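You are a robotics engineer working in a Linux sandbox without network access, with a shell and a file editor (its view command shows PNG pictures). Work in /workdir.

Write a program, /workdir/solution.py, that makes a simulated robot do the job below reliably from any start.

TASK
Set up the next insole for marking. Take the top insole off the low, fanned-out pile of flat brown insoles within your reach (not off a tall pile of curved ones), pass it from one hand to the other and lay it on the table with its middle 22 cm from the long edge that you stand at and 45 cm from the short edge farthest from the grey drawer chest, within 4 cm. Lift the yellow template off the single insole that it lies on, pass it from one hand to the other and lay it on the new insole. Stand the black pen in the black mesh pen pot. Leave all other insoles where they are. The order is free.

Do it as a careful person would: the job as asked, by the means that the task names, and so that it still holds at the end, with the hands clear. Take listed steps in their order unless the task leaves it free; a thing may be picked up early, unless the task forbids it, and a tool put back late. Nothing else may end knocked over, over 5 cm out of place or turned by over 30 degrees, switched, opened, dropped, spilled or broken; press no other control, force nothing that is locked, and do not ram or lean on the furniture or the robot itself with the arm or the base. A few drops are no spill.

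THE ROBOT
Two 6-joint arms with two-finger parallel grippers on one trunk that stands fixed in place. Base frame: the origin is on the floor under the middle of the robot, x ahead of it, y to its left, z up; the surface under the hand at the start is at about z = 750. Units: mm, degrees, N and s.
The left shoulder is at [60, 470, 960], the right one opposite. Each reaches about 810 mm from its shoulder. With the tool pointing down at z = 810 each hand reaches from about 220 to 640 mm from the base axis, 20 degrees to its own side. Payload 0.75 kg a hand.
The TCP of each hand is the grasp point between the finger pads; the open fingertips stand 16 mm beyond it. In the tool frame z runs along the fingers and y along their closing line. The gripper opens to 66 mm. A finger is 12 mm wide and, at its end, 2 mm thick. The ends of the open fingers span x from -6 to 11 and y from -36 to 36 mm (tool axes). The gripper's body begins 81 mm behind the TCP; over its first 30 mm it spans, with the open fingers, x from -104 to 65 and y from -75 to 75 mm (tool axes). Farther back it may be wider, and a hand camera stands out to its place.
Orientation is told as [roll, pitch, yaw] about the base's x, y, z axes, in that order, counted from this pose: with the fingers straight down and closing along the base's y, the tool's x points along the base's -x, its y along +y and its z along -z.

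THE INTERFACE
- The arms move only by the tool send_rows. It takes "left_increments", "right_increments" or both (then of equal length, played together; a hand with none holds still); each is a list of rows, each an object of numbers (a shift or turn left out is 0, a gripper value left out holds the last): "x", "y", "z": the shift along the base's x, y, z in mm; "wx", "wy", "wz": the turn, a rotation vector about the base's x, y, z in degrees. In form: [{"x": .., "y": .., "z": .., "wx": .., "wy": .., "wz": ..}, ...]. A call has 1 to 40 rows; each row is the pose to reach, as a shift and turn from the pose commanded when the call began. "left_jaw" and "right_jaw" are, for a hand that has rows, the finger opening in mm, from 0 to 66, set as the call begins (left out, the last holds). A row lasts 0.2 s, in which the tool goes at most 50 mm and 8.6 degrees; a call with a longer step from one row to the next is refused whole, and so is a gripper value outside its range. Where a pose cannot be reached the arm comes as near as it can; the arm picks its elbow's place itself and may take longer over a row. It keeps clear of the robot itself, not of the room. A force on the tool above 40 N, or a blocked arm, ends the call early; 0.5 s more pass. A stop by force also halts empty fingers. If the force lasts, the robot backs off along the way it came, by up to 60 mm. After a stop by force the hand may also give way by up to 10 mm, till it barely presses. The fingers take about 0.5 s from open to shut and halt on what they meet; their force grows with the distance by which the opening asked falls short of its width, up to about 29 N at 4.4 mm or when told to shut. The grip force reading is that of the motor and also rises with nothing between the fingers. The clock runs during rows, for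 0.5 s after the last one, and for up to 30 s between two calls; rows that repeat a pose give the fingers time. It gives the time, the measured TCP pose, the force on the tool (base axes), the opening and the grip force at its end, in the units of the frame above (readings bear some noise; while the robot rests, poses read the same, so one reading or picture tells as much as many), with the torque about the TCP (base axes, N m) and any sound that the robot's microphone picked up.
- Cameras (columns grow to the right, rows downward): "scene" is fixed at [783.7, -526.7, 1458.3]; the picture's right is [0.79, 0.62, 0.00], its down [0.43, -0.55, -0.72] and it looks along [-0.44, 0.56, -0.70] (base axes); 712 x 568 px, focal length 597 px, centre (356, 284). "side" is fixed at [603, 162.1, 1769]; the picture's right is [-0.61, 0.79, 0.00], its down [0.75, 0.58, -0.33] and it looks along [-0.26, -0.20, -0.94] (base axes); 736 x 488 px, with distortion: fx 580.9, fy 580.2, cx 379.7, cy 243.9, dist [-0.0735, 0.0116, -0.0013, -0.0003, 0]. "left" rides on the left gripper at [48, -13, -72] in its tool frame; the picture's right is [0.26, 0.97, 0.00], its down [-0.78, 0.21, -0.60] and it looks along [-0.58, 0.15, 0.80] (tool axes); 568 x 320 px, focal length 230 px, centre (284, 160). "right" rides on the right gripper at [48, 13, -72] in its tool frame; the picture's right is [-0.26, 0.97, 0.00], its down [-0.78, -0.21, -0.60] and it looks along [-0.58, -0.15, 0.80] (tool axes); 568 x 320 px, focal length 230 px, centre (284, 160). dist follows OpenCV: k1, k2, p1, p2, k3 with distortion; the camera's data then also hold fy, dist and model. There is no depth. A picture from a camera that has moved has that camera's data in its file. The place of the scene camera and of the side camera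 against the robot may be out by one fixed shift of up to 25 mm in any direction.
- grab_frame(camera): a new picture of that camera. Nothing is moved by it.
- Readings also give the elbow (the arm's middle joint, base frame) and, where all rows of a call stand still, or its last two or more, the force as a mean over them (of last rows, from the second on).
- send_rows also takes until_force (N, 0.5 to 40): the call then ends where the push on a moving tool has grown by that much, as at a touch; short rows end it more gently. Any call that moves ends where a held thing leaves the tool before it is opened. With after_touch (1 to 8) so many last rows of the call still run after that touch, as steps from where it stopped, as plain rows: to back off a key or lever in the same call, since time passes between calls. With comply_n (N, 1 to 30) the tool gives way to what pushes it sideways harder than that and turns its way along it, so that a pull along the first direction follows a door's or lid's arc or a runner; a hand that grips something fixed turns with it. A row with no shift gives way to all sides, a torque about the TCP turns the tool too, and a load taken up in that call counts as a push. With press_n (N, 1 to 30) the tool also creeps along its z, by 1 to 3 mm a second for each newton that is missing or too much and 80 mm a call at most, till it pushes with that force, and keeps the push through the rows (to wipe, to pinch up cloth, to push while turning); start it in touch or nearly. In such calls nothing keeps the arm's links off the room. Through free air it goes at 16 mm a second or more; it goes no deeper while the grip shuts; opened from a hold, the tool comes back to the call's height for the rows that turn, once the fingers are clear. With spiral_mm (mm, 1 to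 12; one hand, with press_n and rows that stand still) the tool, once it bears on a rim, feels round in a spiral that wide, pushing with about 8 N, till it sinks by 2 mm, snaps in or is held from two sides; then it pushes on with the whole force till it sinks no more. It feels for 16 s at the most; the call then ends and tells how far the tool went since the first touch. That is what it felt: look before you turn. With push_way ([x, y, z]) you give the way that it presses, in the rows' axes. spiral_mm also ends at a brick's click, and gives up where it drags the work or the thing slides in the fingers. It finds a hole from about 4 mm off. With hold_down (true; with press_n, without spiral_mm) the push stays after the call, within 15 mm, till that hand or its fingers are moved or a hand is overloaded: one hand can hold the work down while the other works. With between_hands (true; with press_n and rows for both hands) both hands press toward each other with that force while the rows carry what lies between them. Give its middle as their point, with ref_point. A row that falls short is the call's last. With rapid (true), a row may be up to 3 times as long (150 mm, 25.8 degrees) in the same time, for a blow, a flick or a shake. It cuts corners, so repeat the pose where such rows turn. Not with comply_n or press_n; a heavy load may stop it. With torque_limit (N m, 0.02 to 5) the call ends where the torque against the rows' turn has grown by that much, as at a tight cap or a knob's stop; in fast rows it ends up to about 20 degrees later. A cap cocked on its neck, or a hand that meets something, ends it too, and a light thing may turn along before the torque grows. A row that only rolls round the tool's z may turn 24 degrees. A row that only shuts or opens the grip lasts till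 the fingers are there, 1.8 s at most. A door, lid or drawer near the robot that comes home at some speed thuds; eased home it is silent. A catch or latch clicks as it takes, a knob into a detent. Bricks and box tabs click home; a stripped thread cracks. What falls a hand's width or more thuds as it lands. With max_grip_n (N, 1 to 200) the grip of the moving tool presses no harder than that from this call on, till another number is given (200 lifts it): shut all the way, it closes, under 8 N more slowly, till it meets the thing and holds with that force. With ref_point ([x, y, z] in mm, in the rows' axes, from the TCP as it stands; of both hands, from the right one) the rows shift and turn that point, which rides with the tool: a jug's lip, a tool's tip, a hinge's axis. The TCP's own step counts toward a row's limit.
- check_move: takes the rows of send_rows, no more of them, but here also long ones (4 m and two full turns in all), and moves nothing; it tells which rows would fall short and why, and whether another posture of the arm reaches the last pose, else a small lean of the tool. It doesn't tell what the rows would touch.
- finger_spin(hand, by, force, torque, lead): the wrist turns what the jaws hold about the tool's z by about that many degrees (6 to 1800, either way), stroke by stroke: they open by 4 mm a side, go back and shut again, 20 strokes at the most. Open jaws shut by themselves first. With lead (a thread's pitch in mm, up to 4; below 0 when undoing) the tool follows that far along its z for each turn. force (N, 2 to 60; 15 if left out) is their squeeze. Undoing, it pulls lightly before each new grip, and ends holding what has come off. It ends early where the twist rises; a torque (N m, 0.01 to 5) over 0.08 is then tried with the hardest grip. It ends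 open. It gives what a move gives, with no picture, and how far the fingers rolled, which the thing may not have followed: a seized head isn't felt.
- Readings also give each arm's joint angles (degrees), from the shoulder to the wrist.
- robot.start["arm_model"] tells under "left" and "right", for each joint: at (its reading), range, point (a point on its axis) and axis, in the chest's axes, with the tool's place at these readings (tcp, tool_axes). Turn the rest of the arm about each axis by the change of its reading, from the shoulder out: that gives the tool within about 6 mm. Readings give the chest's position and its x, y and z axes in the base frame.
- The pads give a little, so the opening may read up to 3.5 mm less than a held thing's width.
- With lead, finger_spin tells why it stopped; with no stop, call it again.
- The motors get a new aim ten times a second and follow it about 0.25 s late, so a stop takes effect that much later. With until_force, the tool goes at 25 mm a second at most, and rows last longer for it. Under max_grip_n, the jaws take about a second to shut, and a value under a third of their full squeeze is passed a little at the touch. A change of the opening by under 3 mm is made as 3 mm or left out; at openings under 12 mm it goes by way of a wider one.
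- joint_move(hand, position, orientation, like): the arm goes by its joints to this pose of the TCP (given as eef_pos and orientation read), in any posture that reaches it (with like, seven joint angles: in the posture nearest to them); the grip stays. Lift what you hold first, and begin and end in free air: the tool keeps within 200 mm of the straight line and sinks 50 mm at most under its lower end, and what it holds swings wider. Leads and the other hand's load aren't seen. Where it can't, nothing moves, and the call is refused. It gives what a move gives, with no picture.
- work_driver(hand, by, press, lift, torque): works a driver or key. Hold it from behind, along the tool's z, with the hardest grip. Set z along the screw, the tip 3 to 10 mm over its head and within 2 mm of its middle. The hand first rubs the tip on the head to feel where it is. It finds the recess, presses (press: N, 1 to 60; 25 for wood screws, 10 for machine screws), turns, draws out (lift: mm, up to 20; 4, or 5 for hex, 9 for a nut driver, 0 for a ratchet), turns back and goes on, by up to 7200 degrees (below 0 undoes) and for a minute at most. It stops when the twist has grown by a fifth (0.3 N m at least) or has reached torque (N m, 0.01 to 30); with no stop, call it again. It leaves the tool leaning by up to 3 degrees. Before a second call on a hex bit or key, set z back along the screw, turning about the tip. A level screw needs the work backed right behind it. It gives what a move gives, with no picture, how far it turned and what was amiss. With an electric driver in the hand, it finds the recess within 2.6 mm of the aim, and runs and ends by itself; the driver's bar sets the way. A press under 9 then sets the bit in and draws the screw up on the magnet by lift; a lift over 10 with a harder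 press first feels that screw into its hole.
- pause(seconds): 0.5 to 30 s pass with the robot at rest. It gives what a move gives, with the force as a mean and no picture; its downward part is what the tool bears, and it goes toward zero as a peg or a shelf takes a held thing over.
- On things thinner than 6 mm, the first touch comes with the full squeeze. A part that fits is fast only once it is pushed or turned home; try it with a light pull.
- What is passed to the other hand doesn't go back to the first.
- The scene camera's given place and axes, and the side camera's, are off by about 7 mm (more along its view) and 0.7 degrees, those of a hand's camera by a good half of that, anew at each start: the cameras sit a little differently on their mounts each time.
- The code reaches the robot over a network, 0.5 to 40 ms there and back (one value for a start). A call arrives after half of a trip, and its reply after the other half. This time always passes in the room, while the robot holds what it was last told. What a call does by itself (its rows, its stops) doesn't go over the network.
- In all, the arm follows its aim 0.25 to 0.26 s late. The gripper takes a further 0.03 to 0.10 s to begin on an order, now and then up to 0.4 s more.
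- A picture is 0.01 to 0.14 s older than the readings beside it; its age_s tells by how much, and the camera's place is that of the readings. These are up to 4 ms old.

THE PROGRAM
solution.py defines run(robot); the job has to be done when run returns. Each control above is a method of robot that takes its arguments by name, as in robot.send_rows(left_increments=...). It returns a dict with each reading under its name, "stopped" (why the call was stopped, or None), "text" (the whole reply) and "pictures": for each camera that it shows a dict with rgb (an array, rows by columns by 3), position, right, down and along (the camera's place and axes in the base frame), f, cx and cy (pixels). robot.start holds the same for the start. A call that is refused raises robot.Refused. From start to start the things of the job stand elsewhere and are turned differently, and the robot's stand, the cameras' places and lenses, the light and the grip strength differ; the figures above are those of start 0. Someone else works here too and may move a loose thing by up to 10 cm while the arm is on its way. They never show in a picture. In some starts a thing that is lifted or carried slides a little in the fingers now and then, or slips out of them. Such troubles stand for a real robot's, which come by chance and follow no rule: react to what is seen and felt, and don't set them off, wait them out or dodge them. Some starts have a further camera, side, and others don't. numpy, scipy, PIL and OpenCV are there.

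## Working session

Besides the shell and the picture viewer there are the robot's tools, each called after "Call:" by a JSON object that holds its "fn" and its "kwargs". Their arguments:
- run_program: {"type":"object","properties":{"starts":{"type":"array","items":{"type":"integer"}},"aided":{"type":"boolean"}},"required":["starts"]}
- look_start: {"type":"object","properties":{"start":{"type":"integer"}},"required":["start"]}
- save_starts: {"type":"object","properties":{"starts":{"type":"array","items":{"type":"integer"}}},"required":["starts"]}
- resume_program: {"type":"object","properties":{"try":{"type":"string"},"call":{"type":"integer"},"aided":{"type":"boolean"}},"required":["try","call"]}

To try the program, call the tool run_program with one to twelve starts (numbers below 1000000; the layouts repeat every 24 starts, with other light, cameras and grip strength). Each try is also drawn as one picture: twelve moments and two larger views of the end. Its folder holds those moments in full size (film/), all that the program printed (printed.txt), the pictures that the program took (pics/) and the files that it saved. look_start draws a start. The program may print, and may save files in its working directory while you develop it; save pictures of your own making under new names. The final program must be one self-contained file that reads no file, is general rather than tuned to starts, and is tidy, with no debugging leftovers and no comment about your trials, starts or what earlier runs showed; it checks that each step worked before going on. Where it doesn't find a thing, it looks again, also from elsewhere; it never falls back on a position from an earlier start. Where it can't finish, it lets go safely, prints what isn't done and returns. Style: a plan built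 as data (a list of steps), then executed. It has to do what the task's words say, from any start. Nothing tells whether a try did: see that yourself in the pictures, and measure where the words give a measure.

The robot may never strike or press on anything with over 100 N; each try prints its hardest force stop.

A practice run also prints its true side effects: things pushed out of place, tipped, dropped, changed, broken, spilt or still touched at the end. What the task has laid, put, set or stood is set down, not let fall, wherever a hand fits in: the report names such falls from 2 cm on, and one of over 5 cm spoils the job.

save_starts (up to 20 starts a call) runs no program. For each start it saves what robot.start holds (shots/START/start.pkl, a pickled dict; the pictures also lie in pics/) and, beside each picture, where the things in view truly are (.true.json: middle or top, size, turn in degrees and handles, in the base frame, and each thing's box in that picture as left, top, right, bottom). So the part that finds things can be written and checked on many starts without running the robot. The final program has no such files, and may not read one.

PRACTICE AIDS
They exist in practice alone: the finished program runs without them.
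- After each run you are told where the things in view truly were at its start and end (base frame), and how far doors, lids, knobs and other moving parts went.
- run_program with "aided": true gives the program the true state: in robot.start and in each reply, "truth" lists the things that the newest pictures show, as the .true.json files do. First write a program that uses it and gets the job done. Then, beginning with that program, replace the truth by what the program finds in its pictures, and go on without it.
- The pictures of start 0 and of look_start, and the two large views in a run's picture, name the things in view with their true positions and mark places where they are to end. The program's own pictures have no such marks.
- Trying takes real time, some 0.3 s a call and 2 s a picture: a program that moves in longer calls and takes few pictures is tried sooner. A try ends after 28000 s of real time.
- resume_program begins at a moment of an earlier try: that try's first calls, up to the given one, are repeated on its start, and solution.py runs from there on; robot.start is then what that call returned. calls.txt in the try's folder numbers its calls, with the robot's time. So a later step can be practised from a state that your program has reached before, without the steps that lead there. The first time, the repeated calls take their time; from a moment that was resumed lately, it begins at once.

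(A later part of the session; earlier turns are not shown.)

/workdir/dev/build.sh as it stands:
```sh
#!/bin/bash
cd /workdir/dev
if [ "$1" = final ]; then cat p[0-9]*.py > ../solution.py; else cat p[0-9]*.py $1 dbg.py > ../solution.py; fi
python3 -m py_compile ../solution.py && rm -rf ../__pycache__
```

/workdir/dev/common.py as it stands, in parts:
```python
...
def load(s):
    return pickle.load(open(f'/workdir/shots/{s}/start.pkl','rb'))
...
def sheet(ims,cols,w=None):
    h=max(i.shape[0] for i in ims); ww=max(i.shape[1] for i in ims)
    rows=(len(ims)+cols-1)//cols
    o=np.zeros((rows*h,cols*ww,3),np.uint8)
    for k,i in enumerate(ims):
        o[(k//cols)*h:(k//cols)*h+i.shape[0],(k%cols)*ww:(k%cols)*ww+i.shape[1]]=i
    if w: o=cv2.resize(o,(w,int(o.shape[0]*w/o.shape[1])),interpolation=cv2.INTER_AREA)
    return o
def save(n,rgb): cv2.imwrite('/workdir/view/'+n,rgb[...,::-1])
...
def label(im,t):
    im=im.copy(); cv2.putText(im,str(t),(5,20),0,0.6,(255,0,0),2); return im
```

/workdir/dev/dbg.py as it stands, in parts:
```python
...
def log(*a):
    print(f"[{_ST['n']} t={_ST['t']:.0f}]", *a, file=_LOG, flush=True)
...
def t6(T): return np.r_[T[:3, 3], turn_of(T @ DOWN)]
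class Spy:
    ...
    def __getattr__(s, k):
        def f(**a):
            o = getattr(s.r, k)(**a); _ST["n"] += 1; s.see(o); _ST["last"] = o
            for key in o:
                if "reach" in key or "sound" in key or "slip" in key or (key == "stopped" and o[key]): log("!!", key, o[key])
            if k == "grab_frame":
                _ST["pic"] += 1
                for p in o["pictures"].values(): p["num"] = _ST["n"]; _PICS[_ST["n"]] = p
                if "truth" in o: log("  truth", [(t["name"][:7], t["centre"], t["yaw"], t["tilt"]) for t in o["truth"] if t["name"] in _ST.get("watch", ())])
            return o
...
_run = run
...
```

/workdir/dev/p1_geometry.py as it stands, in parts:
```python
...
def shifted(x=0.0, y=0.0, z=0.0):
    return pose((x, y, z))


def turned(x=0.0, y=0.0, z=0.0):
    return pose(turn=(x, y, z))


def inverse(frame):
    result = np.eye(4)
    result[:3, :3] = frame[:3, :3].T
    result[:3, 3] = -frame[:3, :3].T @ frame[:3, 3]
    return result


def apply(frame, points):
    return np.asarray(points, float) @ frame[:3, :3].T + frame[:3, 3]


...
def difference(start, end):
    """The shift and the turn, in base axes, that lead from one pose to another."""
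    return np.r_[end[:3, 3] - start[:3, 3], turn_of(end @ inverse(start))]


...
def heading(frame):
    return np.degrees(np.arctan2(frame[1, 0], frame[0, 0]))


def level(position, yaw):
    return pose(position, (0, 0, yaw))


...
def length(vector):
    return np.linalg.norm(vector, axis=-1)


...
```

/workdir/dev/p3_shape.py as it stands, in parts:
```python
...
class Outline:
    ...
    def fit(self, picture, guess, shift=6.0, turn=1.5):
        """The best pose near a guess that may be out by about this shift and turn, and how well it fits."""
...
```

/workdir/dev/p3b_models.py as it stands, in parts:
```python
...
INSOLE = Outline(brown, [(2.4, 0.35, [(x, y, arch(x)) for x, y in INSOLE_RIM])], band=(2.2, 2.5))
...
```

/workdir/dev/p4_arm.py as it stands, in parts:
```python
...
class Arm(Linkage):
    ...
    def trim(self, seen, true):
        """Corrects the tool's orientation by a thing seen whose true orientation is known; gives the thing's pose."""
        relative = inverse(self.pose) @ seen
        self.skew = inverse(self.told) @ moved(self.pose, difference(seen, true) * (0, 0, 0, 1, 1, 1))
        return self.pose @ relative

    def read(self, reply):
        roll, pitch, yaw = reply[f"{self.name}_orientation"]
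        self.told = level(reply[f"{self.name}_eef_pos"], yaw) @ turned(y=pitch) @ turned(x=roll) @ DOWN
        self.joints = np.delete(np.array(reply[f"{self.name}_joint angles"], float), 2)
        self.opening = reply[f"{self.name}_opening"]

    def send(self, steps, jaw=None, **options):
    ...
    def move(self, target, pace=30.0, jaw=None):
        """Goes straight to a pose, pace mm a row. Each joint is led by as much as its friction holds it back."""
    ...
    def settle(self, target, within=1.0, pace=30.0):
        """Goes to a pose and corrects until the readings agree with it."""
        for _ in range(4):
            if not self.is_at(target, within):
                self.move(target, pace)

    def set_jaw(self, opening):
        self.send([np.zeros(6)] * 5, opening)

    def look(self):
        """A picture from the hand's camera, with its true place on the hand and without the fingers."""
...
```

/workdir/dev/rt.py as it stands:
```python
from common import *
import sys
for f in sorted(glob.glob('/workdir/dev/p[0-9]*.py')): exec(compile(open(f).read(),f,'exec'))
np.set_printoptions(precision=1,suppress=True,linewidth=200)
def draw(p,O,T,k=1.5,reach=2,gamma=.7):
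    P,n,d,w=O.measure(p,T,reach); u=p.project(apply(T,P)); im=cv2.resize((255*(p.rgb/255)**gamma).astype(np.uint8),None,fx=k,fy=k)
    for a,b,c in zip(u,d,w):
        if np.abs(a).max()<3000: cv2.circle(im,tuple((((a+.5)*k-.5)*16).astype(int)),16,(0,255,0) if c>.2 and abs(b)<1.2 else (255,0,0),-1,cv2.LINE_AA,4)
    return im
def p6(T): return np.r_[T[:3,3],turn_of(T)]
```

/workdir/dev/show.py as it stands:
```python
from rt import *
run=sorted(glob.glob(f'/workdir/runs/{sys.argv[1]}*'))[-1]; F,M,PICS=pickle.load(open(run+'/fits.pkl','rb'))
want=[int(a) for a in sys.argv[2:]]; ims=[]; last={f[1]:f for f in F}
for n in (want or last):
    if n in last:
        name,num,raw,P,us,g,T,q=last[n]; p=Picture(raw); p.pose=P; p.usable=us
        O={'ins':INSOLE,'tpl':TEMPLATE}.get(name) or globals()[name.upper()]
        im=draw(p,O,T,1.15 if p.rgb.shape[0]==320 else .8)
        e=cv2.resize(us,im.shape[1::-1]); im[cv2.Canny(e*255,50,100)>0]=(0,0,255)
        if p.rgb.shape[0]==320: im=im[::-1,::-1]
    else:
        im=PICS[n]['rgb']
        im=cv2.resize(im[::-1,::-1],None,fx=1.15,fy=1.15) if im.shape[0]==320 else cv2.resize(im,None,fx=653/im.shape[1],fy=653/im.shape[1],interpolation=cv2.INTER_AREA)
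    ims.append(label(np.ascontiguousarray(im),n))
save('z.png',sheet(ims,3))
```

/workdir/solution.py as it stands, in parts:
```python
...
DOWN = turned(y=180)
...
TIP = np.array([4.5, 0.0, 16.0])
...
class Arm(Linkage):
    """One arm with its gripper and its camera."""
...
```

View /workdir/view/z.png

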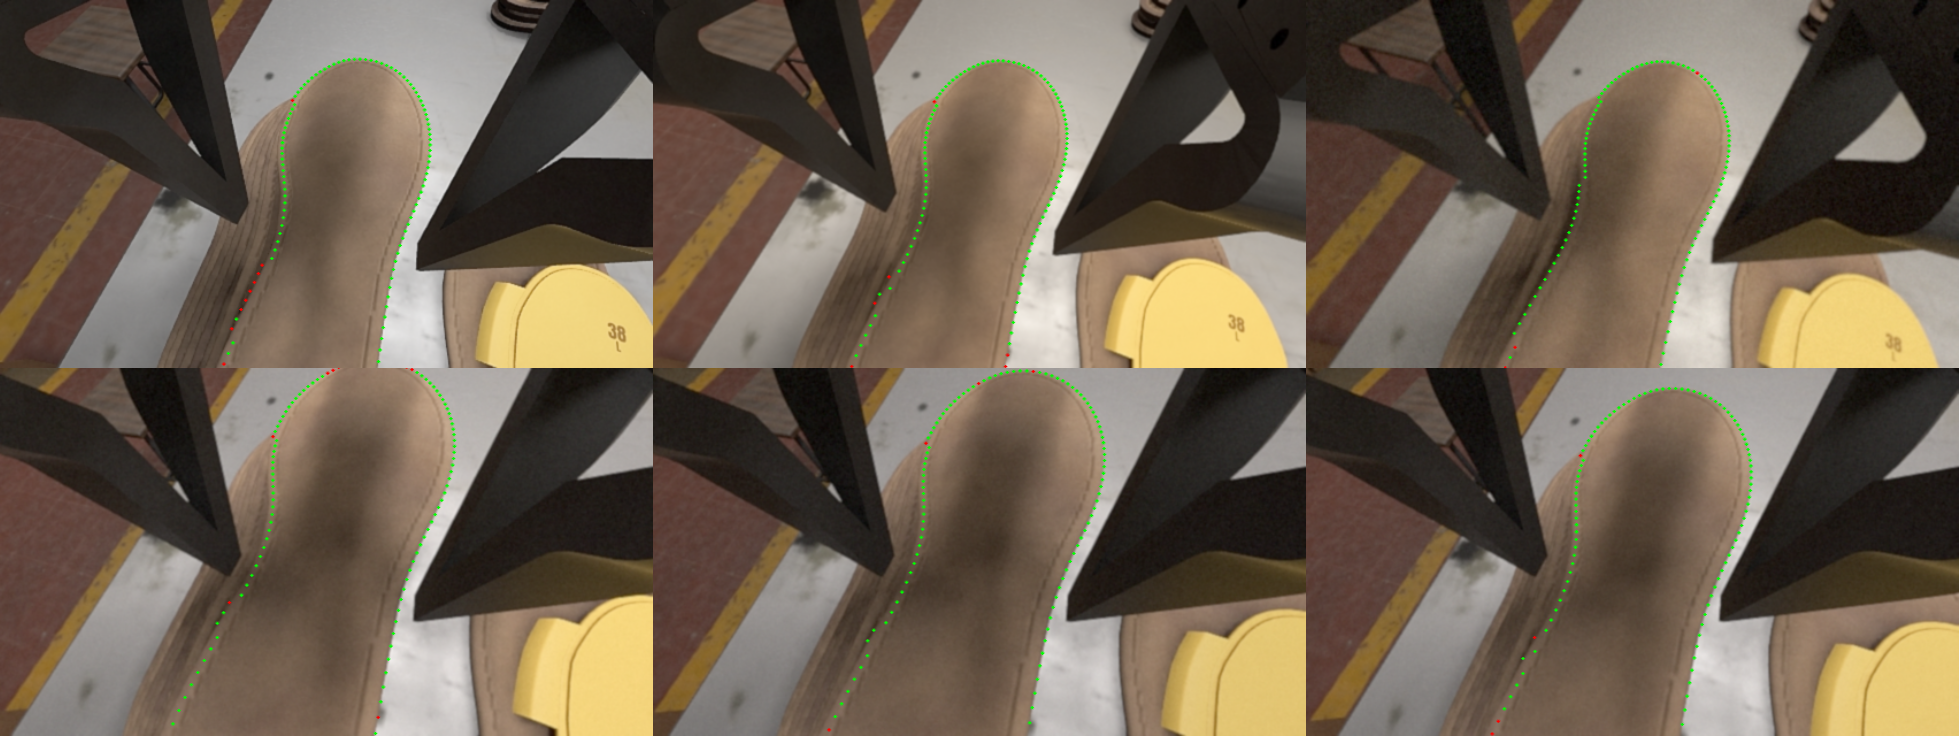

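```bash
cd /workdir/dev; cat > x0.py <<'E'

def grip(x, y, z, lean, roll=0.0, yaw=0.0):
    return level((x, y, z), yaw) @ turned(x=roll) @ turned(y=-lean) @ DOWN @ shifted(*-TIP)
def flat(F): return level(F[:3, 3], heading(F))
def rel(F, A): log("rel", t6(inverse(F) @ A.pose @ shifted(*TIP)))
def servo(A, O, F, G, within=1.3):
    for k in range(5):
        A.move(F @ G)
        F, q = O.fit(A.look(), F)
        e = difference(G, inverse(F) @ A.pose)
        if abs(e[1]) < within and length(e[:3]) < 4 and length(e[3:]) < 1.5: break
    return F
E
cat > x2.py <<'E'

def run(robot):
    L, R = Arm(robot, "left"), Arm(robot, "right")
    tr = _ST["truth"]; _ST["watch"] = ("right insole",)
    c = np.array(tr["right insole"]["centre"]); F = shifted(c[0], c[1], 790)
    R.move(grip(300, -330, 950, 0))
    L.move(grip(c[0] - 50, c[1] - 60, 960, 0))
    L.look(); log("cal", L.calibrated, difference(L.told_mount, L.mount))
    L.move(F @ grip(-100, 0, 150, 0))
    F, q = INSOLE.fit(L.look(), F, 15, 4); F = L.trim(F, flat(F))
    G = grip(-24, -5.2, 1.5, -5, 2, 0)
    L.move(F @ shifted(z=45) @ G)
    F, q = INSOLE.fit(L.look(), F)
    F = servo(L, INSOLE, F, shifted(z=17) @ G)
    L.move(F @ shifted(z=-3) @ G, 5)
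    F2, q = INSOLE.fit(L.look(), F); rel(F2, L)
    L.set_jaw(0)
    held = inverse(L.pose) @ F
    L.move(shifted(z=25) @ L.pose, 8)
    F, q = INSOLE.fit(L.look(), L.pose @ held, 4, 3); held = inverse(L.pose) @ F; rel(F, L)
    H = level((c[0] + 50, c[1] - 265, 750), 0)
    L.move(shifted(z=70) @ H @ inverse(held))
    F, q = INSOLE.fit(L.look(), L.pose @ held, 4, 3); held = inverse(L.pose) @ F; rel(F, L)
    L.move(shifted(z=15) @ H @ inverse(held))
    L.move(shifted(z=-4) @ H @ inverse(held), 5)
    L.set_jaw(66); F = L.pose @ held
    L.move(shifted(z=30) @ L.pose, 8)
    F, q = INSOLE.fit(L.look(), F, 6, 3)
    for x, y, z, lean, roll, yaw in ((-25, -5, 25, -5, 0, 0), (-70, -5, 30, 0, 0, 0), (-100, 0, 50, -5, 0, 0), (-110, 0, 110, 0, 0, 0), (-60, 70, 70, 0, 0, -40), (0, 80, 50, 0, 0, -90), (-60, 60, 40, 10, 0, -90), (50, 60, 40, 10, 0, -100), (-90, 20, 40, 25, 0, -15)):
        L.move(F @ grip(x, y, z, lean, roll, yaw)); F, q = INSOLE.fit(L.look(), F, 8, 2)
    robot.grab_frame(camera="scene")
    L.move(shifted(z=80) @ L.pose); L.move(grip(c[0] - 50, c[1], 960, 0))
    R.move(F @ grip(-100, -40, 150, 0)); R.look(); log("cal", R.calibrated, difference(R.told_mount, R.mount))
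    R.move(F @ grip(-110, 0, 130, 0)); F, q = INSOLE.fit(R.look(), F, 15, 4); F = R.trim(F, flat(F))
    for x, y, z, lean, roll, yaw in ((-100, 0, 50, -5, 0, 0), (-60, -70, 70, 0, 0, 40), (0, -80, 50, 0, 0, 90), (-60, -60, 40, 10, 0, 90), (50, -60, 40, 10, 0, 100), (-110, 0, 70, 20, 0, 10), (-120, 0, 70, 45, 0, 0), (-90, -2, 40, 45, 0, 0), (-65, -2, 18, 45, 0, 0)):
        R.move(F @ grip(x, y, z, lean, roll, yaw)); F, q = INSOLE.fit(R.look(), F, 8, 2)
    for x, y in ((-50, -2.8), (-25, -4.3), (-12, -4.7), (-65, -2)):
        G = grip(x, y, 0.5, 0, 0, 0)
        R.move(F @ shifted(z=45) @ G); F, q = INSOLE.fit(R.look(), F, 8, 2)
        F = servo(R, INSOLE, F, shifted(z=17) @ G)
        R.move(F @ shifted(z=-3) @ G, 5)
        F, q = INSOLE.fit(R.look(), F); rel(F, R)
        R.set_jaw(0); F, q = INSOLE.fit(R.look(), F); rel(F, R); R.set_jaw(66); R.move(shifted(z=25) @ R.pose, 8)
    robot.grab_frame(camera="scene")
E
./build.sh "x0.py x2.py"
```

```text
(no output)
```

Call:
{"fn": "run_program", "kwargs": {"starts": [2,1], "aided": true}}

```text
start 2: the program crashed; ended at 20 s after 18 calls; force stops 0; side effects: none; picture: runs/007_start2/film.png
truly, at the start (base frame, mm): right insole middle [410.0, 261.0, 796.0], turned 0.0 degrees; table marking spot top [500.0, -20.0, 750.0], turned -90.0 degrees; left marking template middle [315.0, 125.0, 759.0], turned -5.0 degrees; pen middle [324.0, -92.0, 755.0], turned -63.0 degrees; pen pot middle [554.0, -214.0, 799.0], turned -69.0 degrees; left insole middle [351.0, 147.0, 755.0], turned -3.0 degrees; left insole middle [410.0, 264.0, 790.0], turned 0.0 degrees; left insole middle [410.0, 269.0, 784.0], turned 0.0 degrees; left insole middle [410.0, 276.0, 778.0], turned 0.0 degrees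; left insole middle [410.0, 283.0, 773.0], turned 0.0 degrees; left insole middle [410.0, 290.0, 767.0], turned 0.0 degrees; left insole middle [410.0, 297.0, 761.0], turned 0.0 degrees; left insole middle [410.0, 304.0, 756.0], turned 0.0 degrees
truly, at the end (base frame, mm): right insole middle [411.0, 275.0, 796.0], turned 3.0 degrees; table marking spot top [500.0, -20.0, 750.0], turned -90.0 degrees; left marking template middle [315.0, 125.0, 759.0], turned -5.0 degrees; pen middle [324.0, -92.0, 755.0], turned -63.0 degrees; pen pot middle [554.0, -214.0, 799.0], turned -69.0 degrees; left insole middle [410.0, 264.0, 790.0], turned 0.0 degrees; left insole middle [410.0, 269.0, 784.0], turned 0.0 degrees; left insole middle [410.0, 276.0, 778.0], turned 0.0 degrees; left insole middle [410.0, 283.0, 773.0], turned 0.0 degrees; left insole middle [410.0, 290.0, 767.0], turned 0.0 degrees; left insole middle [410.0, 297.0, 761.0], turned 0.0 degrees; left insole middle [410.0, 304.0, 756.0], turned 0.0 degrees; left insole middle [351.0, 147.0, 755.0], turned -3.0 degrees; wedge insole middle [672.0, 29.0, 774.0], turned -98.0 degrees; wedge insole middle [669.0, 30.0, 759.0], turned -97.0 degrees; wedge insole middle [675.0, 26.0, 767.0], turned -95.0 degrees
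calls 18 pics 8 t 19.9
Traceback (most recent call last):
  File "solution.py", line 598, in run
    try: _run(Spy(robot))
         ~~~~^^^^^^^^^^^^
  File "solution.py", line 525, in run
    L.move(shifted(z=70) @ H @ inverse(held))
    ~~~~~~^^^^^^^^^^^^^^^^^^^^^^^^^^^^^^^^^^^
  File "solution.py", line 578, in _m
    try: _move(self, target, *a, **k)
         ~~~~~^^^^^^^^^^^^^^^^^^^^^^^
  File "solution.py", line 417, in move
    raise Trouble(f"the {self.name} hand cannot reach that far")
<run_path>.Trouble: the left hand cannot reach that far

start 1: the program crashed; ended at 16 s after 14 calls; force stops 0; side effects: none; picture: runs/007_start1/film.png
truly, at the start (base frame, mm): right insole middle [460.0, 211.0, 796.0], turned 0.0 degrees; table marking spot top [550.0, -70.0, 750.0], turned -90.0 degrees; left marking template middle [365.0, 75.0, 759.0], turned -5.0 degrees; pen middle [374.0, -142.0, 755.0], turned -63.0 degrees; pen pot middle [554.0, -266.0, 799.0], turned -175.0 degrees; left insole middle [401.0, 97.0, 755.0], turned -3.0 degrees; left insole middle [460.0, 214.0, 790.0], turned 0.0 degrees; left insole middle [460.0, 219.0, 784.0], turned 0.0 degrees; left insole middle [460.0, 226.0, 778.0], turned 0.0 degrees; left insole middle [460.0, 233.0, 773.0], turned 0.0 degrees; left insole middle [460.0, 240.0, 767.0], turned 0.0 degrees; left insole middle [460.0, 247.0, 761.0], turned 0.0 degrees; left insole middle [460.0, 254.0, 756.0], turned 0.0 degrees
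truly, at the end (base frame, mm): right insole middle [461.0, 242.0, 796.0], turned -1.0 degrees; table marking spot top [550.0, -70.0, 750.0], turned -90.0 degrees; left marking template middle [365.0, 75.0, 759.0], turned -5.0 degrees; pen middle [374.0, -142.0, 755.0], turned -63.0 degrees; pen pot middle [554.0, -266.0, 799.0], turned -175.0 degrees; left insole middle [460.0, 215.0, 790.0], turned 0.0 degrees; left insole middle [460.0, 220.0, 784.0], turned 0.0 degrees; left insole middle [460.0, 227.0, 778.0], turned 0.0 degrees; left insole middle [460.0, 234.0, 773.0], turned 0.0 degrees; left insole middle [460.0, 240.0, 767.0], turned 0.0 degrees; left insole middle [460.0, 247.0, 761.0], turned 0.0 degrees; left insole middle [460.0, 254.0, 756.0], turned 0.0 degrees; left insole middle [401.0, 97.0, 755.0], turned -3.0 degrees; wedge insole middle [722.0, -21.0, 774.0], turned -98.0 degrees; wedge insole middle [719.0, -20.0, 759.0], turned -97.0 degrees; wedge insole middle [725.0, -24.0, 767.0], turned -95.0 degrees
calls 14 pics 6 t 16.4
Traceback (most recent call last):
  File "solution.py", line 598, in run
    try: _run(Spy(robot))
         ~~~~^^^^^^^^^^^^
  File "solution.py", line 525, in run
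    L.move(shifted(z=70) @ H @ inverse(held))
    ~~~~~~^^^^^^^^^^^^^^^^^^^^^^^^^^^^^^^^^^^
  File "solution.py", line 578, in _m
    try: _move(self, target, *a, **k)
         ~~~~~^^^^^^^^^^^^^^^^^^^^^^^
  File "solution.py", line 417, in move
    raise Trouble(f"the {self.name} hand cannot reach that far")
<run_path>.Trouble: the left hand cannot reach that far
```

```bash
cd /workdir; tail -n +4 runs/007_start2/log.txt | cut -c1-170;  tail -n +4 runs/007_start1/log.txt | cut -c1-170; cd dev; python3 show.py 007_start1 ; cp ../view/z.png ../view/y.png; python3 - <<'E'
import pickle,cv2,numpy as np
from common import *
ims=[]
for r in('007_start2','007_start1'):
    F,M,P=pickle.load(open(f'/workdir/runs/{r}/fits.pkl','rb')); k=sorted(P)[-3:]
    ims+=[label(cv2.resize((255*(P[n]['rgb'][::-1,::-1]/255)**.7).astype(np.uint8),None,fx=1.15,fy=1.15),n) for n in k]
save('z.png',sheet(ims,3))
E
```

```text
[3 t=5] cal True [ 0.3 -1.7  4.6  0.  -0.  -0. ]
[4 t=7] l move 76 -> [314.5 261.  956.    0.   -0.    0. ] err [-2.2  2.9  2.  -0.2  0.2 -0.1] F [11.0, -9.7, 1.3] op 66.0
[5 t=7]   truth [('right i', [410.0, 261.0, 796.0], 0.0, 0)]
[5 t=7]   fit ins pic 5 [389.8 257.1 785.8  -2.8   5.3   4.9] d [-20.2  -3.9  -4.2  -2.8   5.3   4.9] q=0.97
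[6 t=9] l move 127 -> [387.6 258.5 855.5   1.8   5.1   4.9] err [-0.2  2.4  0.4 -0.4 -0.3  0.5] F [-10.2, 5.5, 2.6] op 66.0
[7 t=9]   truth [('right i', [410.0, 261.0, 796.0], 0.0, 0)]
[7 t=9]   fit ins pic 7 [408.1 261.8 796.    0.4  -0.9   5.5] d [ 2.9 -3.9  2.6  0.5 -0.9  0.7] q=0.91
[8 t=11] l move 27 -> [390.1 254.1 829.7   2.2   4.2   5.6] err [ 0.7  0.  -0.6 -0.3 -0.1 -0. ] F [-10.1, 7.3, 2.7] op 66.0
[9 t=11]   truth [('right i', [410.0, 261.0, 796.0], 0.0, 0)]
[9 t=11]   fit ins pic 9 [407.6 262.6 795.2  -0.4  -0.5   5.6] d [-0.5  0.8 -0.8 -0.9  0.4  0.2] q=0.82
[10 t=12] l move 2 -> [389.8 255.3 829.1   1.3   4.6   5.7] err [-1.3  2.  -2.4  0.4  0.3  0.4] F [13.5, -8.9, -5.0] op 66.0
[11 t=12]   truth [('right i', [410.0, 261.0, 796.0], 0.0, 0)]
[11 t=12]   fit ins pic 11 [408.1 262.7 795.3  -0.7  -0.6   5.6] d [ 0.5  0.1  0.1 -0.2 -0.1  0. ] q=0.80
[12 t=14] l move 3 -> [390.2 255.6 829.3   1.1   4.5   5.7] err [ 1.6  0.2 -0.8 -0.1 -0.3  0.4] F [-1.7, 0.3, -7.3] op 66.0
[13 t=14]   truth [('right i', [410.0, 261.0, 796.0], 0.0, 0)]
[13 t=14]   fit ins pic 13 [407.9 262.4 795.6  -1.   -0.6   5.8] d [-0.2 -0.2  0.3 -0.3 -0.   0.1] q=0.83
[14 t=16] l move 19 -> [390.3 255.1 809.6   0.8   4.5   5.8] err [ 0.3  1.6  3.6 -0.3 -0.6 -0.1] F [4.0, -0.7, 11.8] op 66.0
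[15 t=16]   truth [('right i', [410.0, 260.0, 792.0], 0.0, 0)]
[15 t=16]   fit ins pic 15 [408.1 263.  791.4  -1.1  -0.8   6. ] d [ 0.2  0.5 -4.3 -0.1 -0.2  0.2] q=0.76
[15 t=16] rel [-23.4  -4.7   6.5   1.7   4.6  -0.3]
[16 t=18] l jaw 0 -> 0.0 23.0 moved [-1.5  0.  -1.8 -0.2  0.4  0.2]
[17 t=20] l move 25 -> [389.3 256.4 836.6   0.2   4.3   5.9] err [-1.9  1.7 -5.   0.5  0.3  0. ] F [-1.2, 1.9, -9.1] op 0.0
[18 t=20]   truth [('right i', [411.0, 275.0, 796.0], 3.0, 0)]
[18 t=20]   fit ins pic 18 [406.6 269.7 812.7  -1.6  -2.9   4.5] d [ 0.3  5.3 -3.2 -0.9 -2.7 -1.3] q=0.08
[18 t=20] rel [-25.2 -10.    4.5   2.5   7.4   1.5]
[18 t=20] l move 278 -> [441.4 -14.6 839.8   2.5   7.4   1.5] err [-53.6 272.8  -7.9  -1.6  -2.9   4.5] F None op 0.0
[3 t=5] cal True [-1.5  1.8 -1.2  0.   0.  -0.1]
[4 t=6] l move 78 -> [364.5 211.  956.    0.   -0.    0. ] err [-0.6  2.2 -1.3  0.1  0.6 -0. ] F [12.7, -11.6, 1.4] op 66.0
[5 t=6]   truth [('right i', [460.0, 211.0, 796.0], 0.0, 0)]
[5 t=6]   fit ins pic 5 [458.9 206.1 794.2  -0.5   0.3   0.1] d [-1.1 -4.9  4.2 -0.5  0.3  0.1] q=0.96
[6 t=9] l move 126 -> [441.7 201.8 856.7   2.    5.    0.2] err [-2.1  3.6 -1.2 -0.2  0.1  0.2] F [-15.7, 9.3, 0.5] op 66.0
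[7 t=9]   truth [('right i', [460.0, 211.0, 796.0], 0.0, 0)]
[7 t=9]   fit ins pic 7 [459.5 208.8 792.1   1.1  -0.4   0. ] d [-0.3  1.3 -2.5  1.1 -0.4 -0.1] q=0.95
[8 t=10] l move 30 -> [441.1 202.5 825.9   3.1   4.6   0.2] err [-0.5  1.  -1.1  0.1  0.2 -0. ] F [2.7, -2.2, 4.9] op 66.0
[9 t=10]   truth [('right i', [460.0, 211.0, 796.0], 0.0, 0)]
[9 t=10]   fit ins pic 9 [458.7 209.1 792.2   1.   -0.5  -0. ] d [-0.8  0.2  0.1 -0.  -0.1 -0.1] q=0.86
[10 t=12] l move 19 -> [440.5 203.1 806.    3.    4.5   0.1] err [ 0.   0.8  4.1 -0.  -0.   0.2] F [3.1, -2.0, 10.5] op 66.0
[11 t=12]   truth [('right i', [460.0, 211.0, 794.0], 0.0, 0)]
[11 t=12]   fit ins pic 11 [458.6 209.1 789.6  -0.6   0.1  -0. ] d [-0.1  0.1 -2.7 -1.6  0.6  0. ] q=0.78
[11 t=12] rel [-24.   -4.6   4.9   3.6   4.4   0.3]
[12 t=14] l jaw 0 -> 0.0 23.9 moved [-0.6 -1.9 -1.2 -0.1  0.  -0.1]
[13 t=16] l move 25 -> [439.7 201.8 834.    2.9   4.5   0.2] err [ 0.1  0.9 -7.2  0.5  0.6 -0. ] F [-1.3, 0.8, -8.1] op 0.0
[14 t=16]   truth [('right i', [461.0, 242.0, 796.0], -1.0, 0)]
[14 t=16]   fit ins pic 14 [458.4 210.3 810.    1.5   0.3  -0.3] d [-0.1  0.2  0.1  0.   0.1 -0.2] q=0.00
[14 t=16] rel [-24.7  -6.8   1.3   1.8   4.8   0.4]
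[14 t=16] l move 269 -> [491.2 -61.2 836.9   1.8   4.8   0.4] err [-51.6 264.  -10.1   1.5   0.3  -0.3] F None op 0.0
```

View /workdir/view/z.png

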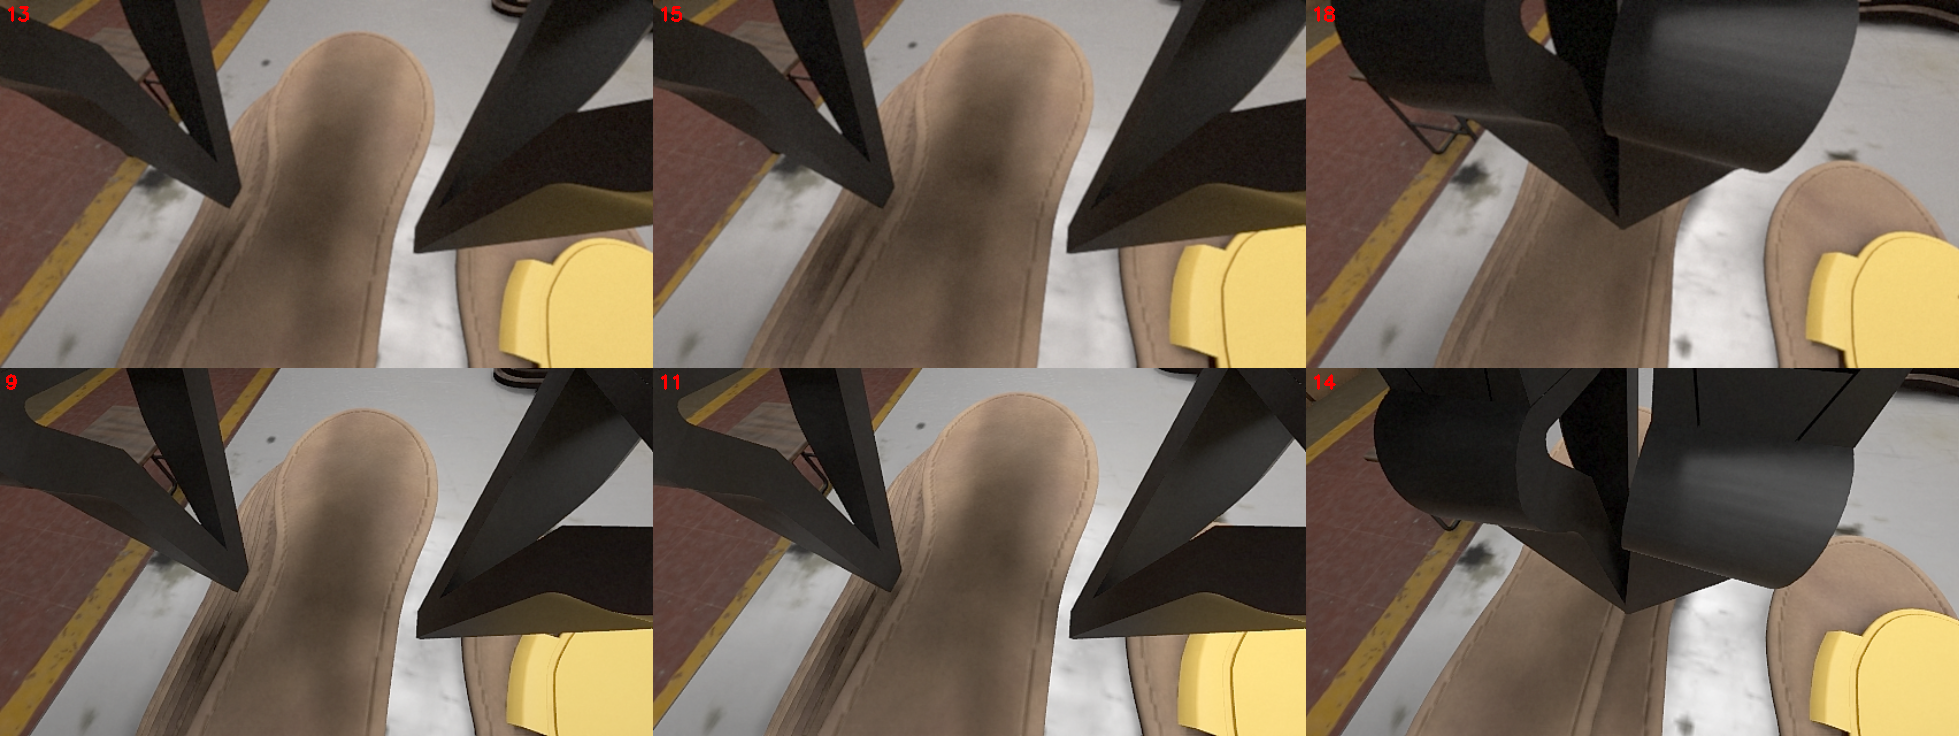

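```bash
cd /workdir/dev; python3 - <<'E'
s=open('dbg.py').read()
s=s.replace('''if "truth" in o: log("  truth", [(t["name"][:7], t["centre"], t["yaw"], t["tilt"]) for t in o["truth"] if t["name"] in _ST.get("watch", ())])''','''if "truth" in o and _ST.get("watch"):
                    now = " ".join("%s(%d,%d,%d y%d t%d)" % (t["name"][0], *t["centre"], t["yaw"], t["tilt"]) for t in o["truth"] if t["name"] in _ST["watch"] and t["centre"][2] >= _ST.get("zmin", 0))
                    if now != _ST.get("was"): log("  truth", now)
                    _ST["was"] = now''')
s=s.replace('''    try: _run(Spy(robot))
''','''    try: _run(Spy(robot))
    except Trouble as e: print("TROUBLE", e)
''')
open('dbg.py','w').write(s)
E
cat > x3.py <<'E'

def run(robot):
    L, R = Arm(robot, "left"), Arm(robot, "right")
    tr = _ST["truth"]; _ST["watch"] = ("right insole", "left insole"); _ST["zmin"] = 772
    c = np.array(tr["right insole"]["centre"]); F = shifted(c[0], c[1], 790)
    L.move(grip(c[0] - 50, c[1] - 60, 960, 0))
    L.look()
    L.move(F @ grip(-100, 0, 150, 0))
    F, q = INSOLE.fit(L.look(), F, 15, 4); F = L.trim(F, flat(F))
    G = grip(-24, -4.2, 0, -5, 0, 0)
    L.move(F @ shifted(z=45) @ G)
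    F, q = INSOLE.fit(L.look(), F)
    F = servo(L, INSOLE, F, shifted(z=17) @ G, 1.0)
    for k in range(8):
        L.send([np.array([0, 0, -2.5, 0, 0, 0])] * 4); log("z", t6(inverse(F) @ L.pose @ shifted(*TIP)), _ST["last"]["left_mean force"])
        F2, q = INSOLE.fit(L.look(), F); rel(F2, L)
    for j in (63, 60, 57, 54, 50):
        L.set_jaw(j); F2, q = INSOLE.fit(L.look(), F); rel(F2, L)
E
./build.sh "x0.py x3.py"
```

```text
(no output)
```

Call:
{"fn": "run_program", "kwargs": {"starts": [1], "aided": true}}

```text
start 1: the program ran to its end; ended at 30 s after 36 calls; force stops 0; side effects: insole held is still touched; picture: runs/008_start1/film.png
truly, at the start (base frame, mm): right insole middle [460.0, 211.0, 796.0], turned 0.0 degrees; table marking spot top [550.0, -70.0, 750.0], turned -90.0 degrees; left marking template middle [365.0, 75.0, 759.0], turned -5.0 degrees; pen middle [374.0, -142.0, 755.0], turned -63.0 degrees; pen pot middle [554.0, -266.0, 799.0], turned -175.0 degrees; left insole middle [401.0, 97.0, 755.0], turned -3.0 degrees; left insole middle [460.0, 214.0, 790.0], turned 0.0 degrees; left insole middle [460.0, 219.0, 784.0], turned 0.0 degrees; left insole middle [460.0, 226.0, 778.0], turned 0.0 degrees; left insole middle [460.0, 233.0, 773.0], turned 0.0 degrees; left insole middle [460.0, 240.0, 767.0], turned 0.0 degrees; left insole middle [460.0, 247.0, 761.0], turned 0.0 degrees; left insole middle [460.0, 254.0, 756.0], turned 0.0 degrees
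truly, at the end (base frame, mm): right insole middle [460.0, 205.0, 791.0], turned 0.0 degrees; table marking spot top [550.0, -70.0, 750.0], turned -90.0 degrees; left marking template middle [365.0, 75.0, 759.0], turned -5.0 degrees; pen middle [374.0, -142.0, 755.0], turned -63.0 degrees; pen pot middle [554.0, -266.0, 799.0], turned -175.0 degrees; left insole middle [460.0, 209.0, 786.0], turned 0.0 degrees; left insole middle [460.0, 215.0, 782.0], turned 0.0 degrees; left insole middle [460.0, 223.0, 778.0], turned 0.0 degrees; left insole middle [460.0, 232.0, 773.0], turned 0.0 degrees; left insole middle [460.0, 239.0, 767.0], turned 0.0 degrees; left insole middle [460.0, 247.0, 762.0], turned 0.0 degrees; left insole middle [460.0, 254.0, 756.0], turned 0.0 degrees; left insole middle [401.0, 97.0, 755.0], turned -3.0 degrees; wedge insole middle [719.0, -20.0, 759.0], turned -97.0 degrees; wedge insole middle [722.0, -21.0, 774.0], turned -98.0 degrees; wedge insole middle [725.0, -24.0, 767.0], turned -95.0 degrees
calls 36 pics 18 t 30.0
```

```bash
cd /workdir; grep -v "fit ins" runs/008_start1/log.txt | tail -n +7 | cut -c1-170
```

```text
[11 t=11] z [-22.6  -4.5  15.   -0.3   4.9   0.2] [-6.7, 5.4, 3.56]
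[12 t=11] rel [-23.5  -4.6  15.1  -0.5   4.8   0.3]
[13 t=12] z [-22.3  -5.   12.5  -0.3   4.8   0.2] [-5.23, 4.19, 4.45]
[14 t=12] rel [-22.7  -5.4  12.3   0.9   4.4   0.3]
[15 t=14] z [-22.   -5.4   9.8  -0.3   4.8   0.2] [-5.31, 4.32, 4.4]
[16 t=14] rel [-22.6  -5.4   9.9  -0.5   4.8   0.3]
[17 t=15] z [-21.2  -6.    8.7  -0.4   4.6   0.2] [-0.57, 0.82, 4.97]
[18 t=15] rel [-21.5  -6.    8.8  -0.4   4.6   0.2]
[19 t=17] z [-20.8  -6.4   6.9  -0.5   4.4   0.3] [3.24, -1.38, 5.56]
[20 t=17]   truth r(460,211,796 y0 t0) l(460,214,790 y0 t0) l(460,219,784 y0 t0) l(460,226,779 y0 t0) l(460,233,773 y0 t0)
[20 t=17] rel [-21.1  -6.5   6.9  -0.6   4.4   0.3]
[21 t=18] z [-20.8  -6.5   5.6  -0.5   4.4   0.3] [-1.29, 1.62, 6.91]
[22 t=18]   truth r(460,211,795 y0 t0) l(460,214,790 y0 t0) l(460,219,784 y0 t0) l(460,226,778 y0 t0) l(460,233,773 y0 t0)
[22 t=18] rel [-20.7  -6.5   6.5  -0.2   4.5   0.2]
[23 t=20] z [-20.5  -6.6   4.6  -0.6   4.3   0.4] [1.85, -0.92, 9.59]
[24 t=20]   truth r(460,210,794 y0 t1) l(460,214,790 y0 t0) l(460,219,784 y0 t0) l(460,226,778 y0 t0) l(460,233,773 y0 t0)
[24 t=20] rel [-20.7  -6.6   6.5  -0.2   4.2   0.4]
[25 t=21] z [-20.5  -7.    2.6  -0.6   4.2   0.4] [0.44, 0.1, 9.3]
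[26 t=21]   truth r(460,210,792 y0 t0) l(460,214,788 y0 t0) l(460,219,783 y0 t0) l(460,226,778 y0 t0) l(460,233,773 y0 t0)
[26 t=21] rel [-20.4  -6.5   6.5  -0.2   4.3   0.4]
[27 t=23] l jaw 63 -> 63.5 1.6 moved [-0.1 -0.1 -0.7 -0.1 -0.  -0.1]
[28 t=23]   truth r(460,209,792 y0 t1) l(460,213,787 y0 t1) l(460,218,783 y0 t1) l(460,226,778 y0 t1) l(460,233,773 y0 t1)
[28 t=23] rel [-20.1  -5.3   6.6  -0.6   4.3   0.3]
[29 t=25] l jaw 60 -> 60.8 1.7 moved [-0.1  0.4 -0.1  0.2  0.1 -0. ]
[30 t=25]   truth r(460,208,792 y0 t1) l(460,212,787 y0 t1) l(460,218,783 y0 t1) l(460,225,778 y0 t1) l(460,233,773 y0 t1)
[30 t=25] rel [-20.   -4.    6.6  -0.6   4.4   0.2]
[31 t=26] l jaw 57 -> 57.4 1.5 moved [ 0.   0.5 -0.1  0.   0.1 -0.1]
[32 t=26]   truth r(460,207,791 y0 t1) l(460,211,787 y0 t1) l(460,217,782 y0 t1) l(460,225,778 y0 t1) l(460,232,773 y0 t1)
[32 t=26] rel [-19.7  -2.4   6.4  -0.4   4.6   0.1]
[33 t=28] l jaw 54 -> 54.6 1.1 moved [ 0.   0.2 -0.2 -0.   0.   0.2]
[34 t=28]   truth r(460,206,791 y0 t1) l(460,210,787 y0 t1) l(460,216,782 y0 t1) l(460,224,778 y0 t1) l(460,232,773 y0 t1)
[34 t=28] rel [-21.5  -0.    4.2  -0.5   3.2  -0.6]
[35 t=30] l jaw 50 -> 50.8 1.1 moved [ 0.1  0.2 -0.4 -0.   0.  -0.1]
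[36 t=30]   truth r(460,205,791 y0 t1) l(460,209,786 y0 t1) l(460,215,782 y0 t1) l(460,223,778 y0 t1) l(460,232,773 y0 t1)
[36 t=30] rel [-20.6   1.9   3.6  -0.9   3.1  -0.7]
```

```bash
cd /workdir/dev; cat > x4.py <<'E'

def run(robot):
    L, R = Arm(robot, "left"), Arm(robot, "right")
    tr = _ST["truth"]; _ST["watch"] = ("right insole",); _ST["zmin"] = 772
    c = np.array(tr["right insole"]["centre"]); F = shifted(c[0], c[1], 790)
    L.move(grip(c[0] - 50, c[1] - 60, 960, 0))
    L.look()
    L.move(F @ grip(-100, 0, 150, 0))
    F, q = INSOLE.fit(L.look(), F, 15, 4); F = L.trim(F, flat(F))
    def G(u, y, z, side): return shifted(u, y, z) @ turned(x=-side * 11) @ DOWN @ shifted(*-(TIP + (0, 33 * side, 0)))
    for u, yl, yr in ((-22, 42, -43), (-45, 40, -41), (-70, 39, -40), (-90, 38, -39), (-105, 36, -36), (0, 46, -45)):
        for side, y in ((1, yl), (-1, yr)):
            L.move(F @ G(u, y, 30, side)); F, q = INSOLE.fit(L.look(), F)
            L.move(F @ G(u, y, 12, side), 8); L.settle(F @ G(u, y, 3.5, side), 1.2, 5); F, q = INSOLE.fit(L.look(), F); F0 = F
            for k in range(7):
                L.move(F0 @ G(u, y - side * 3 * (k + 1), 3.5, side), 5); F, q = INSOLE.fit(L.look(), F)
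                p = (u, side * 30, 5); d = apply(inverse(F0), apply(F, p)) - p
                log("probe", u, side, apply(inverse(F) @ L.pose, TIP + (0, 33 * side, 0)), "moved", d, f"q={q:.2f}")
                if abs(d[1]) > 3: break
            L.move(F @ G(u, y, 25, side), 8)
E
./build.sh "x0.py x4.py"
```

```text
(no output)
```

Call:
{"fn": "run_program", "kwargs": {"starts": [1], "aided": true}}

```text
start 1: the program ran to its end; ended at 188 s after 185 calls; force stops 0; side effects: none; picture: runs/009_start1/film.png
truly, at the start (base frame, mm): right insole middle [460.0, 211.0, 796.0], turned 0.0 degrees; table marking spot top [550.0, -70.0, 750.0], turned -90.0 degrees; left marking template middle [365.0, 75.0, 759.0], turned -5.0 degrees; pen middle [374.0, -142.0, 755.0], turned -63.0 degrees; pen pot middle [554.0, -266.0, 799.0], turned -175.0 degrees; left insole middle [401.0, 97.0, 755.0], turned -3.0 degrees; left insole middle [460.0, 214.0, 790.0], turned 0.0 degrees; left insole middle [460.0, 219.0, 784.0], turned 0.0 degrees; left insole middle [460.0, 226.0, 778.0], turned 0.0 degrees; left insole middle [460.0, 233.0, 773.0], turned 0.0 degrees; left insole middle [460.0, 240.0, 767.0], turned 0.0 degrees; left insole middle [460.0, 247.0, 761.0], turned 0.0 degrees; left insole middle [460.0, 254.0, 756.0], turned 0.0 degrees
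truly, at the end (base frame, mm): right insole middle [466.0, 210.0, 796.0], turned 1.0 degrees; table marking spot top [550.0, -70.0, 750.0], turned -90.0 degrees; left marking template middle [365.0, 75.0, 759.0], turned -5.0 degrees; pen middle [374.0, -142.0, 755.0], turned -63.0 degrees; pen pot middle [554.0, -266.0, 799.0], turned -175.0 degrees; left insole middle [461.0, 210.0, 790.0], turned 1.0 degrees; left insole middle [460.0, 217.0, 784.0], turned 0.0 degrees; left insole middle [460.0, 225.0, 778.0], turned 0.0 degrees; left insole middle [460.0, 232.0, 773.0], turned 0.0 degrees; left insole middle [460.0, 240.0, 767.0], turned 0.0 degrees; left insole middle [460.0, 247.0, 761.0], turned 0.0 degrees; left insole middle [460.0, 254.0, 756.0], turned 0.0 degrees; left insole middle [401.0, 97.0, 755.0], turned -3.0 degrees; wedge insole middle [722.0, -21.0, 774.0], turned -98.0 degrees; wedge insole middle [719.0, -20.0, 759.0], turned -97.0 degrees; wedge insole middle [725.0, -24.0, 767.0], turned -95.0 degrees
calls 185 pics 72 t 187.7
```

```bash
cd /workdir; grep -E "probe|truth|!!" runs/009_start1/log.txt | cut -d']' -f2- | cut -c1-170
```

```text
   truth r(460,211,796 y0 t0)
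 probe -22 1 [-21.1  38.1   3.9] moved [-1.1  0.4  0.2] q=0.77
 probe -22 1 [-21.8  35.5   3.4] moved [-0.6  0.5 -0.1] q=0.74
 probe -22 1 [-21.1  32.9   3.2] moved [-1.1  0.1  0.1] q=0.73
   truth r(461,208,796 y1 t0)
 probe -22 1 [-21.1  33.    3.5] moved [-0.6 -2.7  0.7] q=0.74
   truth r(461,206,796 y1 t0)
 probe -22 1 [-24.2  33.    2.6] moved [ 0.1 -4.7 -1. ] q=0.74
   truth r(461,206,796 y2 t0)
 probe -22 -1 [-23.  -39.3  -0.5] moved [0.3 0.1 0.2] q=0.78
   truth r(461,206,796 y1 t0)
 probe -22 -1 [-22.5 -36.6   0.2] moved [0.1 0.9 0.3] q=0.82
   truth r(461,208,796 y1 t0)
 probe -22 -1 [-21.7 -36.8   2.1] moved [-0.7  3.1  0.5] q=0.82
   truth r(461,209,796 y1 t0)
   truth r(461,208,795 y1 t0)
 probe -45 1 [-45.6  39.5   3.7] moved [ 0.8 -0.8 -0.6] q=0.84
   truth r(461,204,794 y1 t2)
 probe -45 1 [-44.7  38.5   4.1] moved [ 0.2 -4.8 -1.3] q=0.88
   truth r(461,205,796 y1 t0)
 probe -45 -1 [-46.3 -36.3  -1.3] moved [-0.5  0.   0. ] q=0.82
 probe -45 -1 [-44.9 -34.1   1.6] moved [-0.3  0.1  0.3] q=0.83
   truth r(461,208,796 y0 t0)
 probe -45 -1 [-44.4 -33.9   3.1] moved [-0.5  3.   0.5] q=0.82
   truth r(461,209,796 y-1 t0)
 probe -45 -1 [-44.4 -33.8   3. ] moved [-1.   4.7  0.9] q=0.83
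 probe -70 1 [-68.2  35.3   4. ] moved [-0.2  0.1 -0.2] q=0.84
 probe -70 1 [-70.3  32.7   3. ] moved [-0.3 -0.1  0.5] q=0.82
   truth r(461,208,796 y0 t0)
 probe -70 1 [-70.7  30.8   2.7] moved [-0.2 -1.6  0.6] q=0.81
   truth r(461,207,796 y1 t0)
 probe -70 1 [-67.3  30.1   1.2] moved [-1.9 -3.8  1.8] q=0.82
 probe -70 -1 [-69.8 -35.6   1.4] moved [-0.7 -0.1 -0. ] q=0.80
 probe -70 -1 [-68.8 -33.3   2.2] moved [-0.9 -0.2  0.1] q=0.84
   truth r(462,208,796 y0 t0)
 probe -70 -1 [-69.  -32.7   2. ] moved [-1.2  2.5  1.2] q=0.89
   truth r(462,209,796 y-1 t0)
 probe -70 -1 [-66.8 -32.6   2.1] moved [-3.5  4.2  1.5] q=0.83
 probe -90 1 [-88.4  32.8   4.3] moved [ 0.  -0.3  0. ] q=0.86
 probe -90 1 [-89.4  32.1   3.8] moved [-0.2 -0.4  0.3] q=0.86
 probe -90 1 [-90.5  30.8   3.1] moved [-0.3 -1.3 -0. ] q=0.84
   truth r(462,207,796 y1 t0)
 probe -90 1 [-90.8  30.8   3.1] moved [ 0.6 -5.4  0.3] q=0.84
 probe -90 -1 [-90.1 -34.9   1.5] moved [-0.1  0.2 -0.7] q=0.81
   truth r(462,208,796 y0 t0)
 probe -90 -1 [-89.2 -32.4   2.5] moved [-1.2  1.6  0.2] q=0.82
 probe -90 -1 [-88.7 -32.4   2.2] moved [-1.6  2.8  0.5] q=0.83
   truth r(464,210,796 y-2 t0)
 probe -90 -1 [-89.  -32.6   4.2] moved [ 0.3  7.2 -0.5] q=0.82
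 probe -105 1 [-105.5   33.9    3.2] moved [ 0.3  0.1 -0.2] q=0.83
   truth r(463,210,796 y-1 t0)
 probe -105 1 [-104.8   29.3    3.9] moved [-0. -1. -0.] q=0.83
   truth r(463,209,796 y-1 t0)
 probe -105 1 [-104.3   29.3    3.8] moved [-0.5 -2.4  0.2] q=0.85
   truth r(464,208,796 y0 t0)
 probe -105 1 [-104.2   29.9    3. ] moved [-0.9 -5.8 -0.4] q=0.83
 probe -105 -1 [-105.1  -31.9    2. ] moved [-0.1  0.5  0.1] q=0.89
   truth r(464,209,796 y0 t0)
 probe -105 -1 [-105.5  -30.3    2.4] moved [ 0.2  0.9 -0.3] q=0.86
   truth r(465,210,796 y-1 t0)
 probe -105 -1 [-105.   -30.1    2.3] moved [0.3 3.7 0. ] q=0.86
 probe 0 1 [-2.  43.5  1.4] moved [ 0.7 -0.2 -0.1] q=0.87
 probe 0 1 [ 0.4 39.4  4.4] moved [ 0.2 -0.4 -0.2] q=0.82
 probe 0 1 [-0.5 36.6  3. ] moved [1.  0.  1.1] q=0.79
   truth r(465,209,796 y-1 t0)
 probe 0 1 [-0.8 33.5  2.3] moved [ 1.2 -1.2  2. ] q=0.79
   truth r(465,208,796 y-1 t0)
 probe 0 1 [-0.3 33.   2.1] moved [ 1.5 -1.6  2.2] q=0.80
   truth r(465,206,795 y0 t2)
 probe 0 1 [ 0.  33.   2.7] moved [ 1.2 -4.2  1. ] q=0.82
   truth r(465,207,796 y0 t0)
 probe 0 -1 [ -0.7 -41.4  -1.1] moved [-0.   0.   0.7] q=0.72
   truth r(465,208,796 y0 t0)
 probe 0 -1 [ -2.1 -39.3   2.3] moved [ 0.7  1.3 -0.1] q=0.70
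   truth r(466,210,796 y1 t0)
 probe 0 -1 [  0.4 -39.4   0.9] moved [-0.7  3.3  2.6] q=0.71
```

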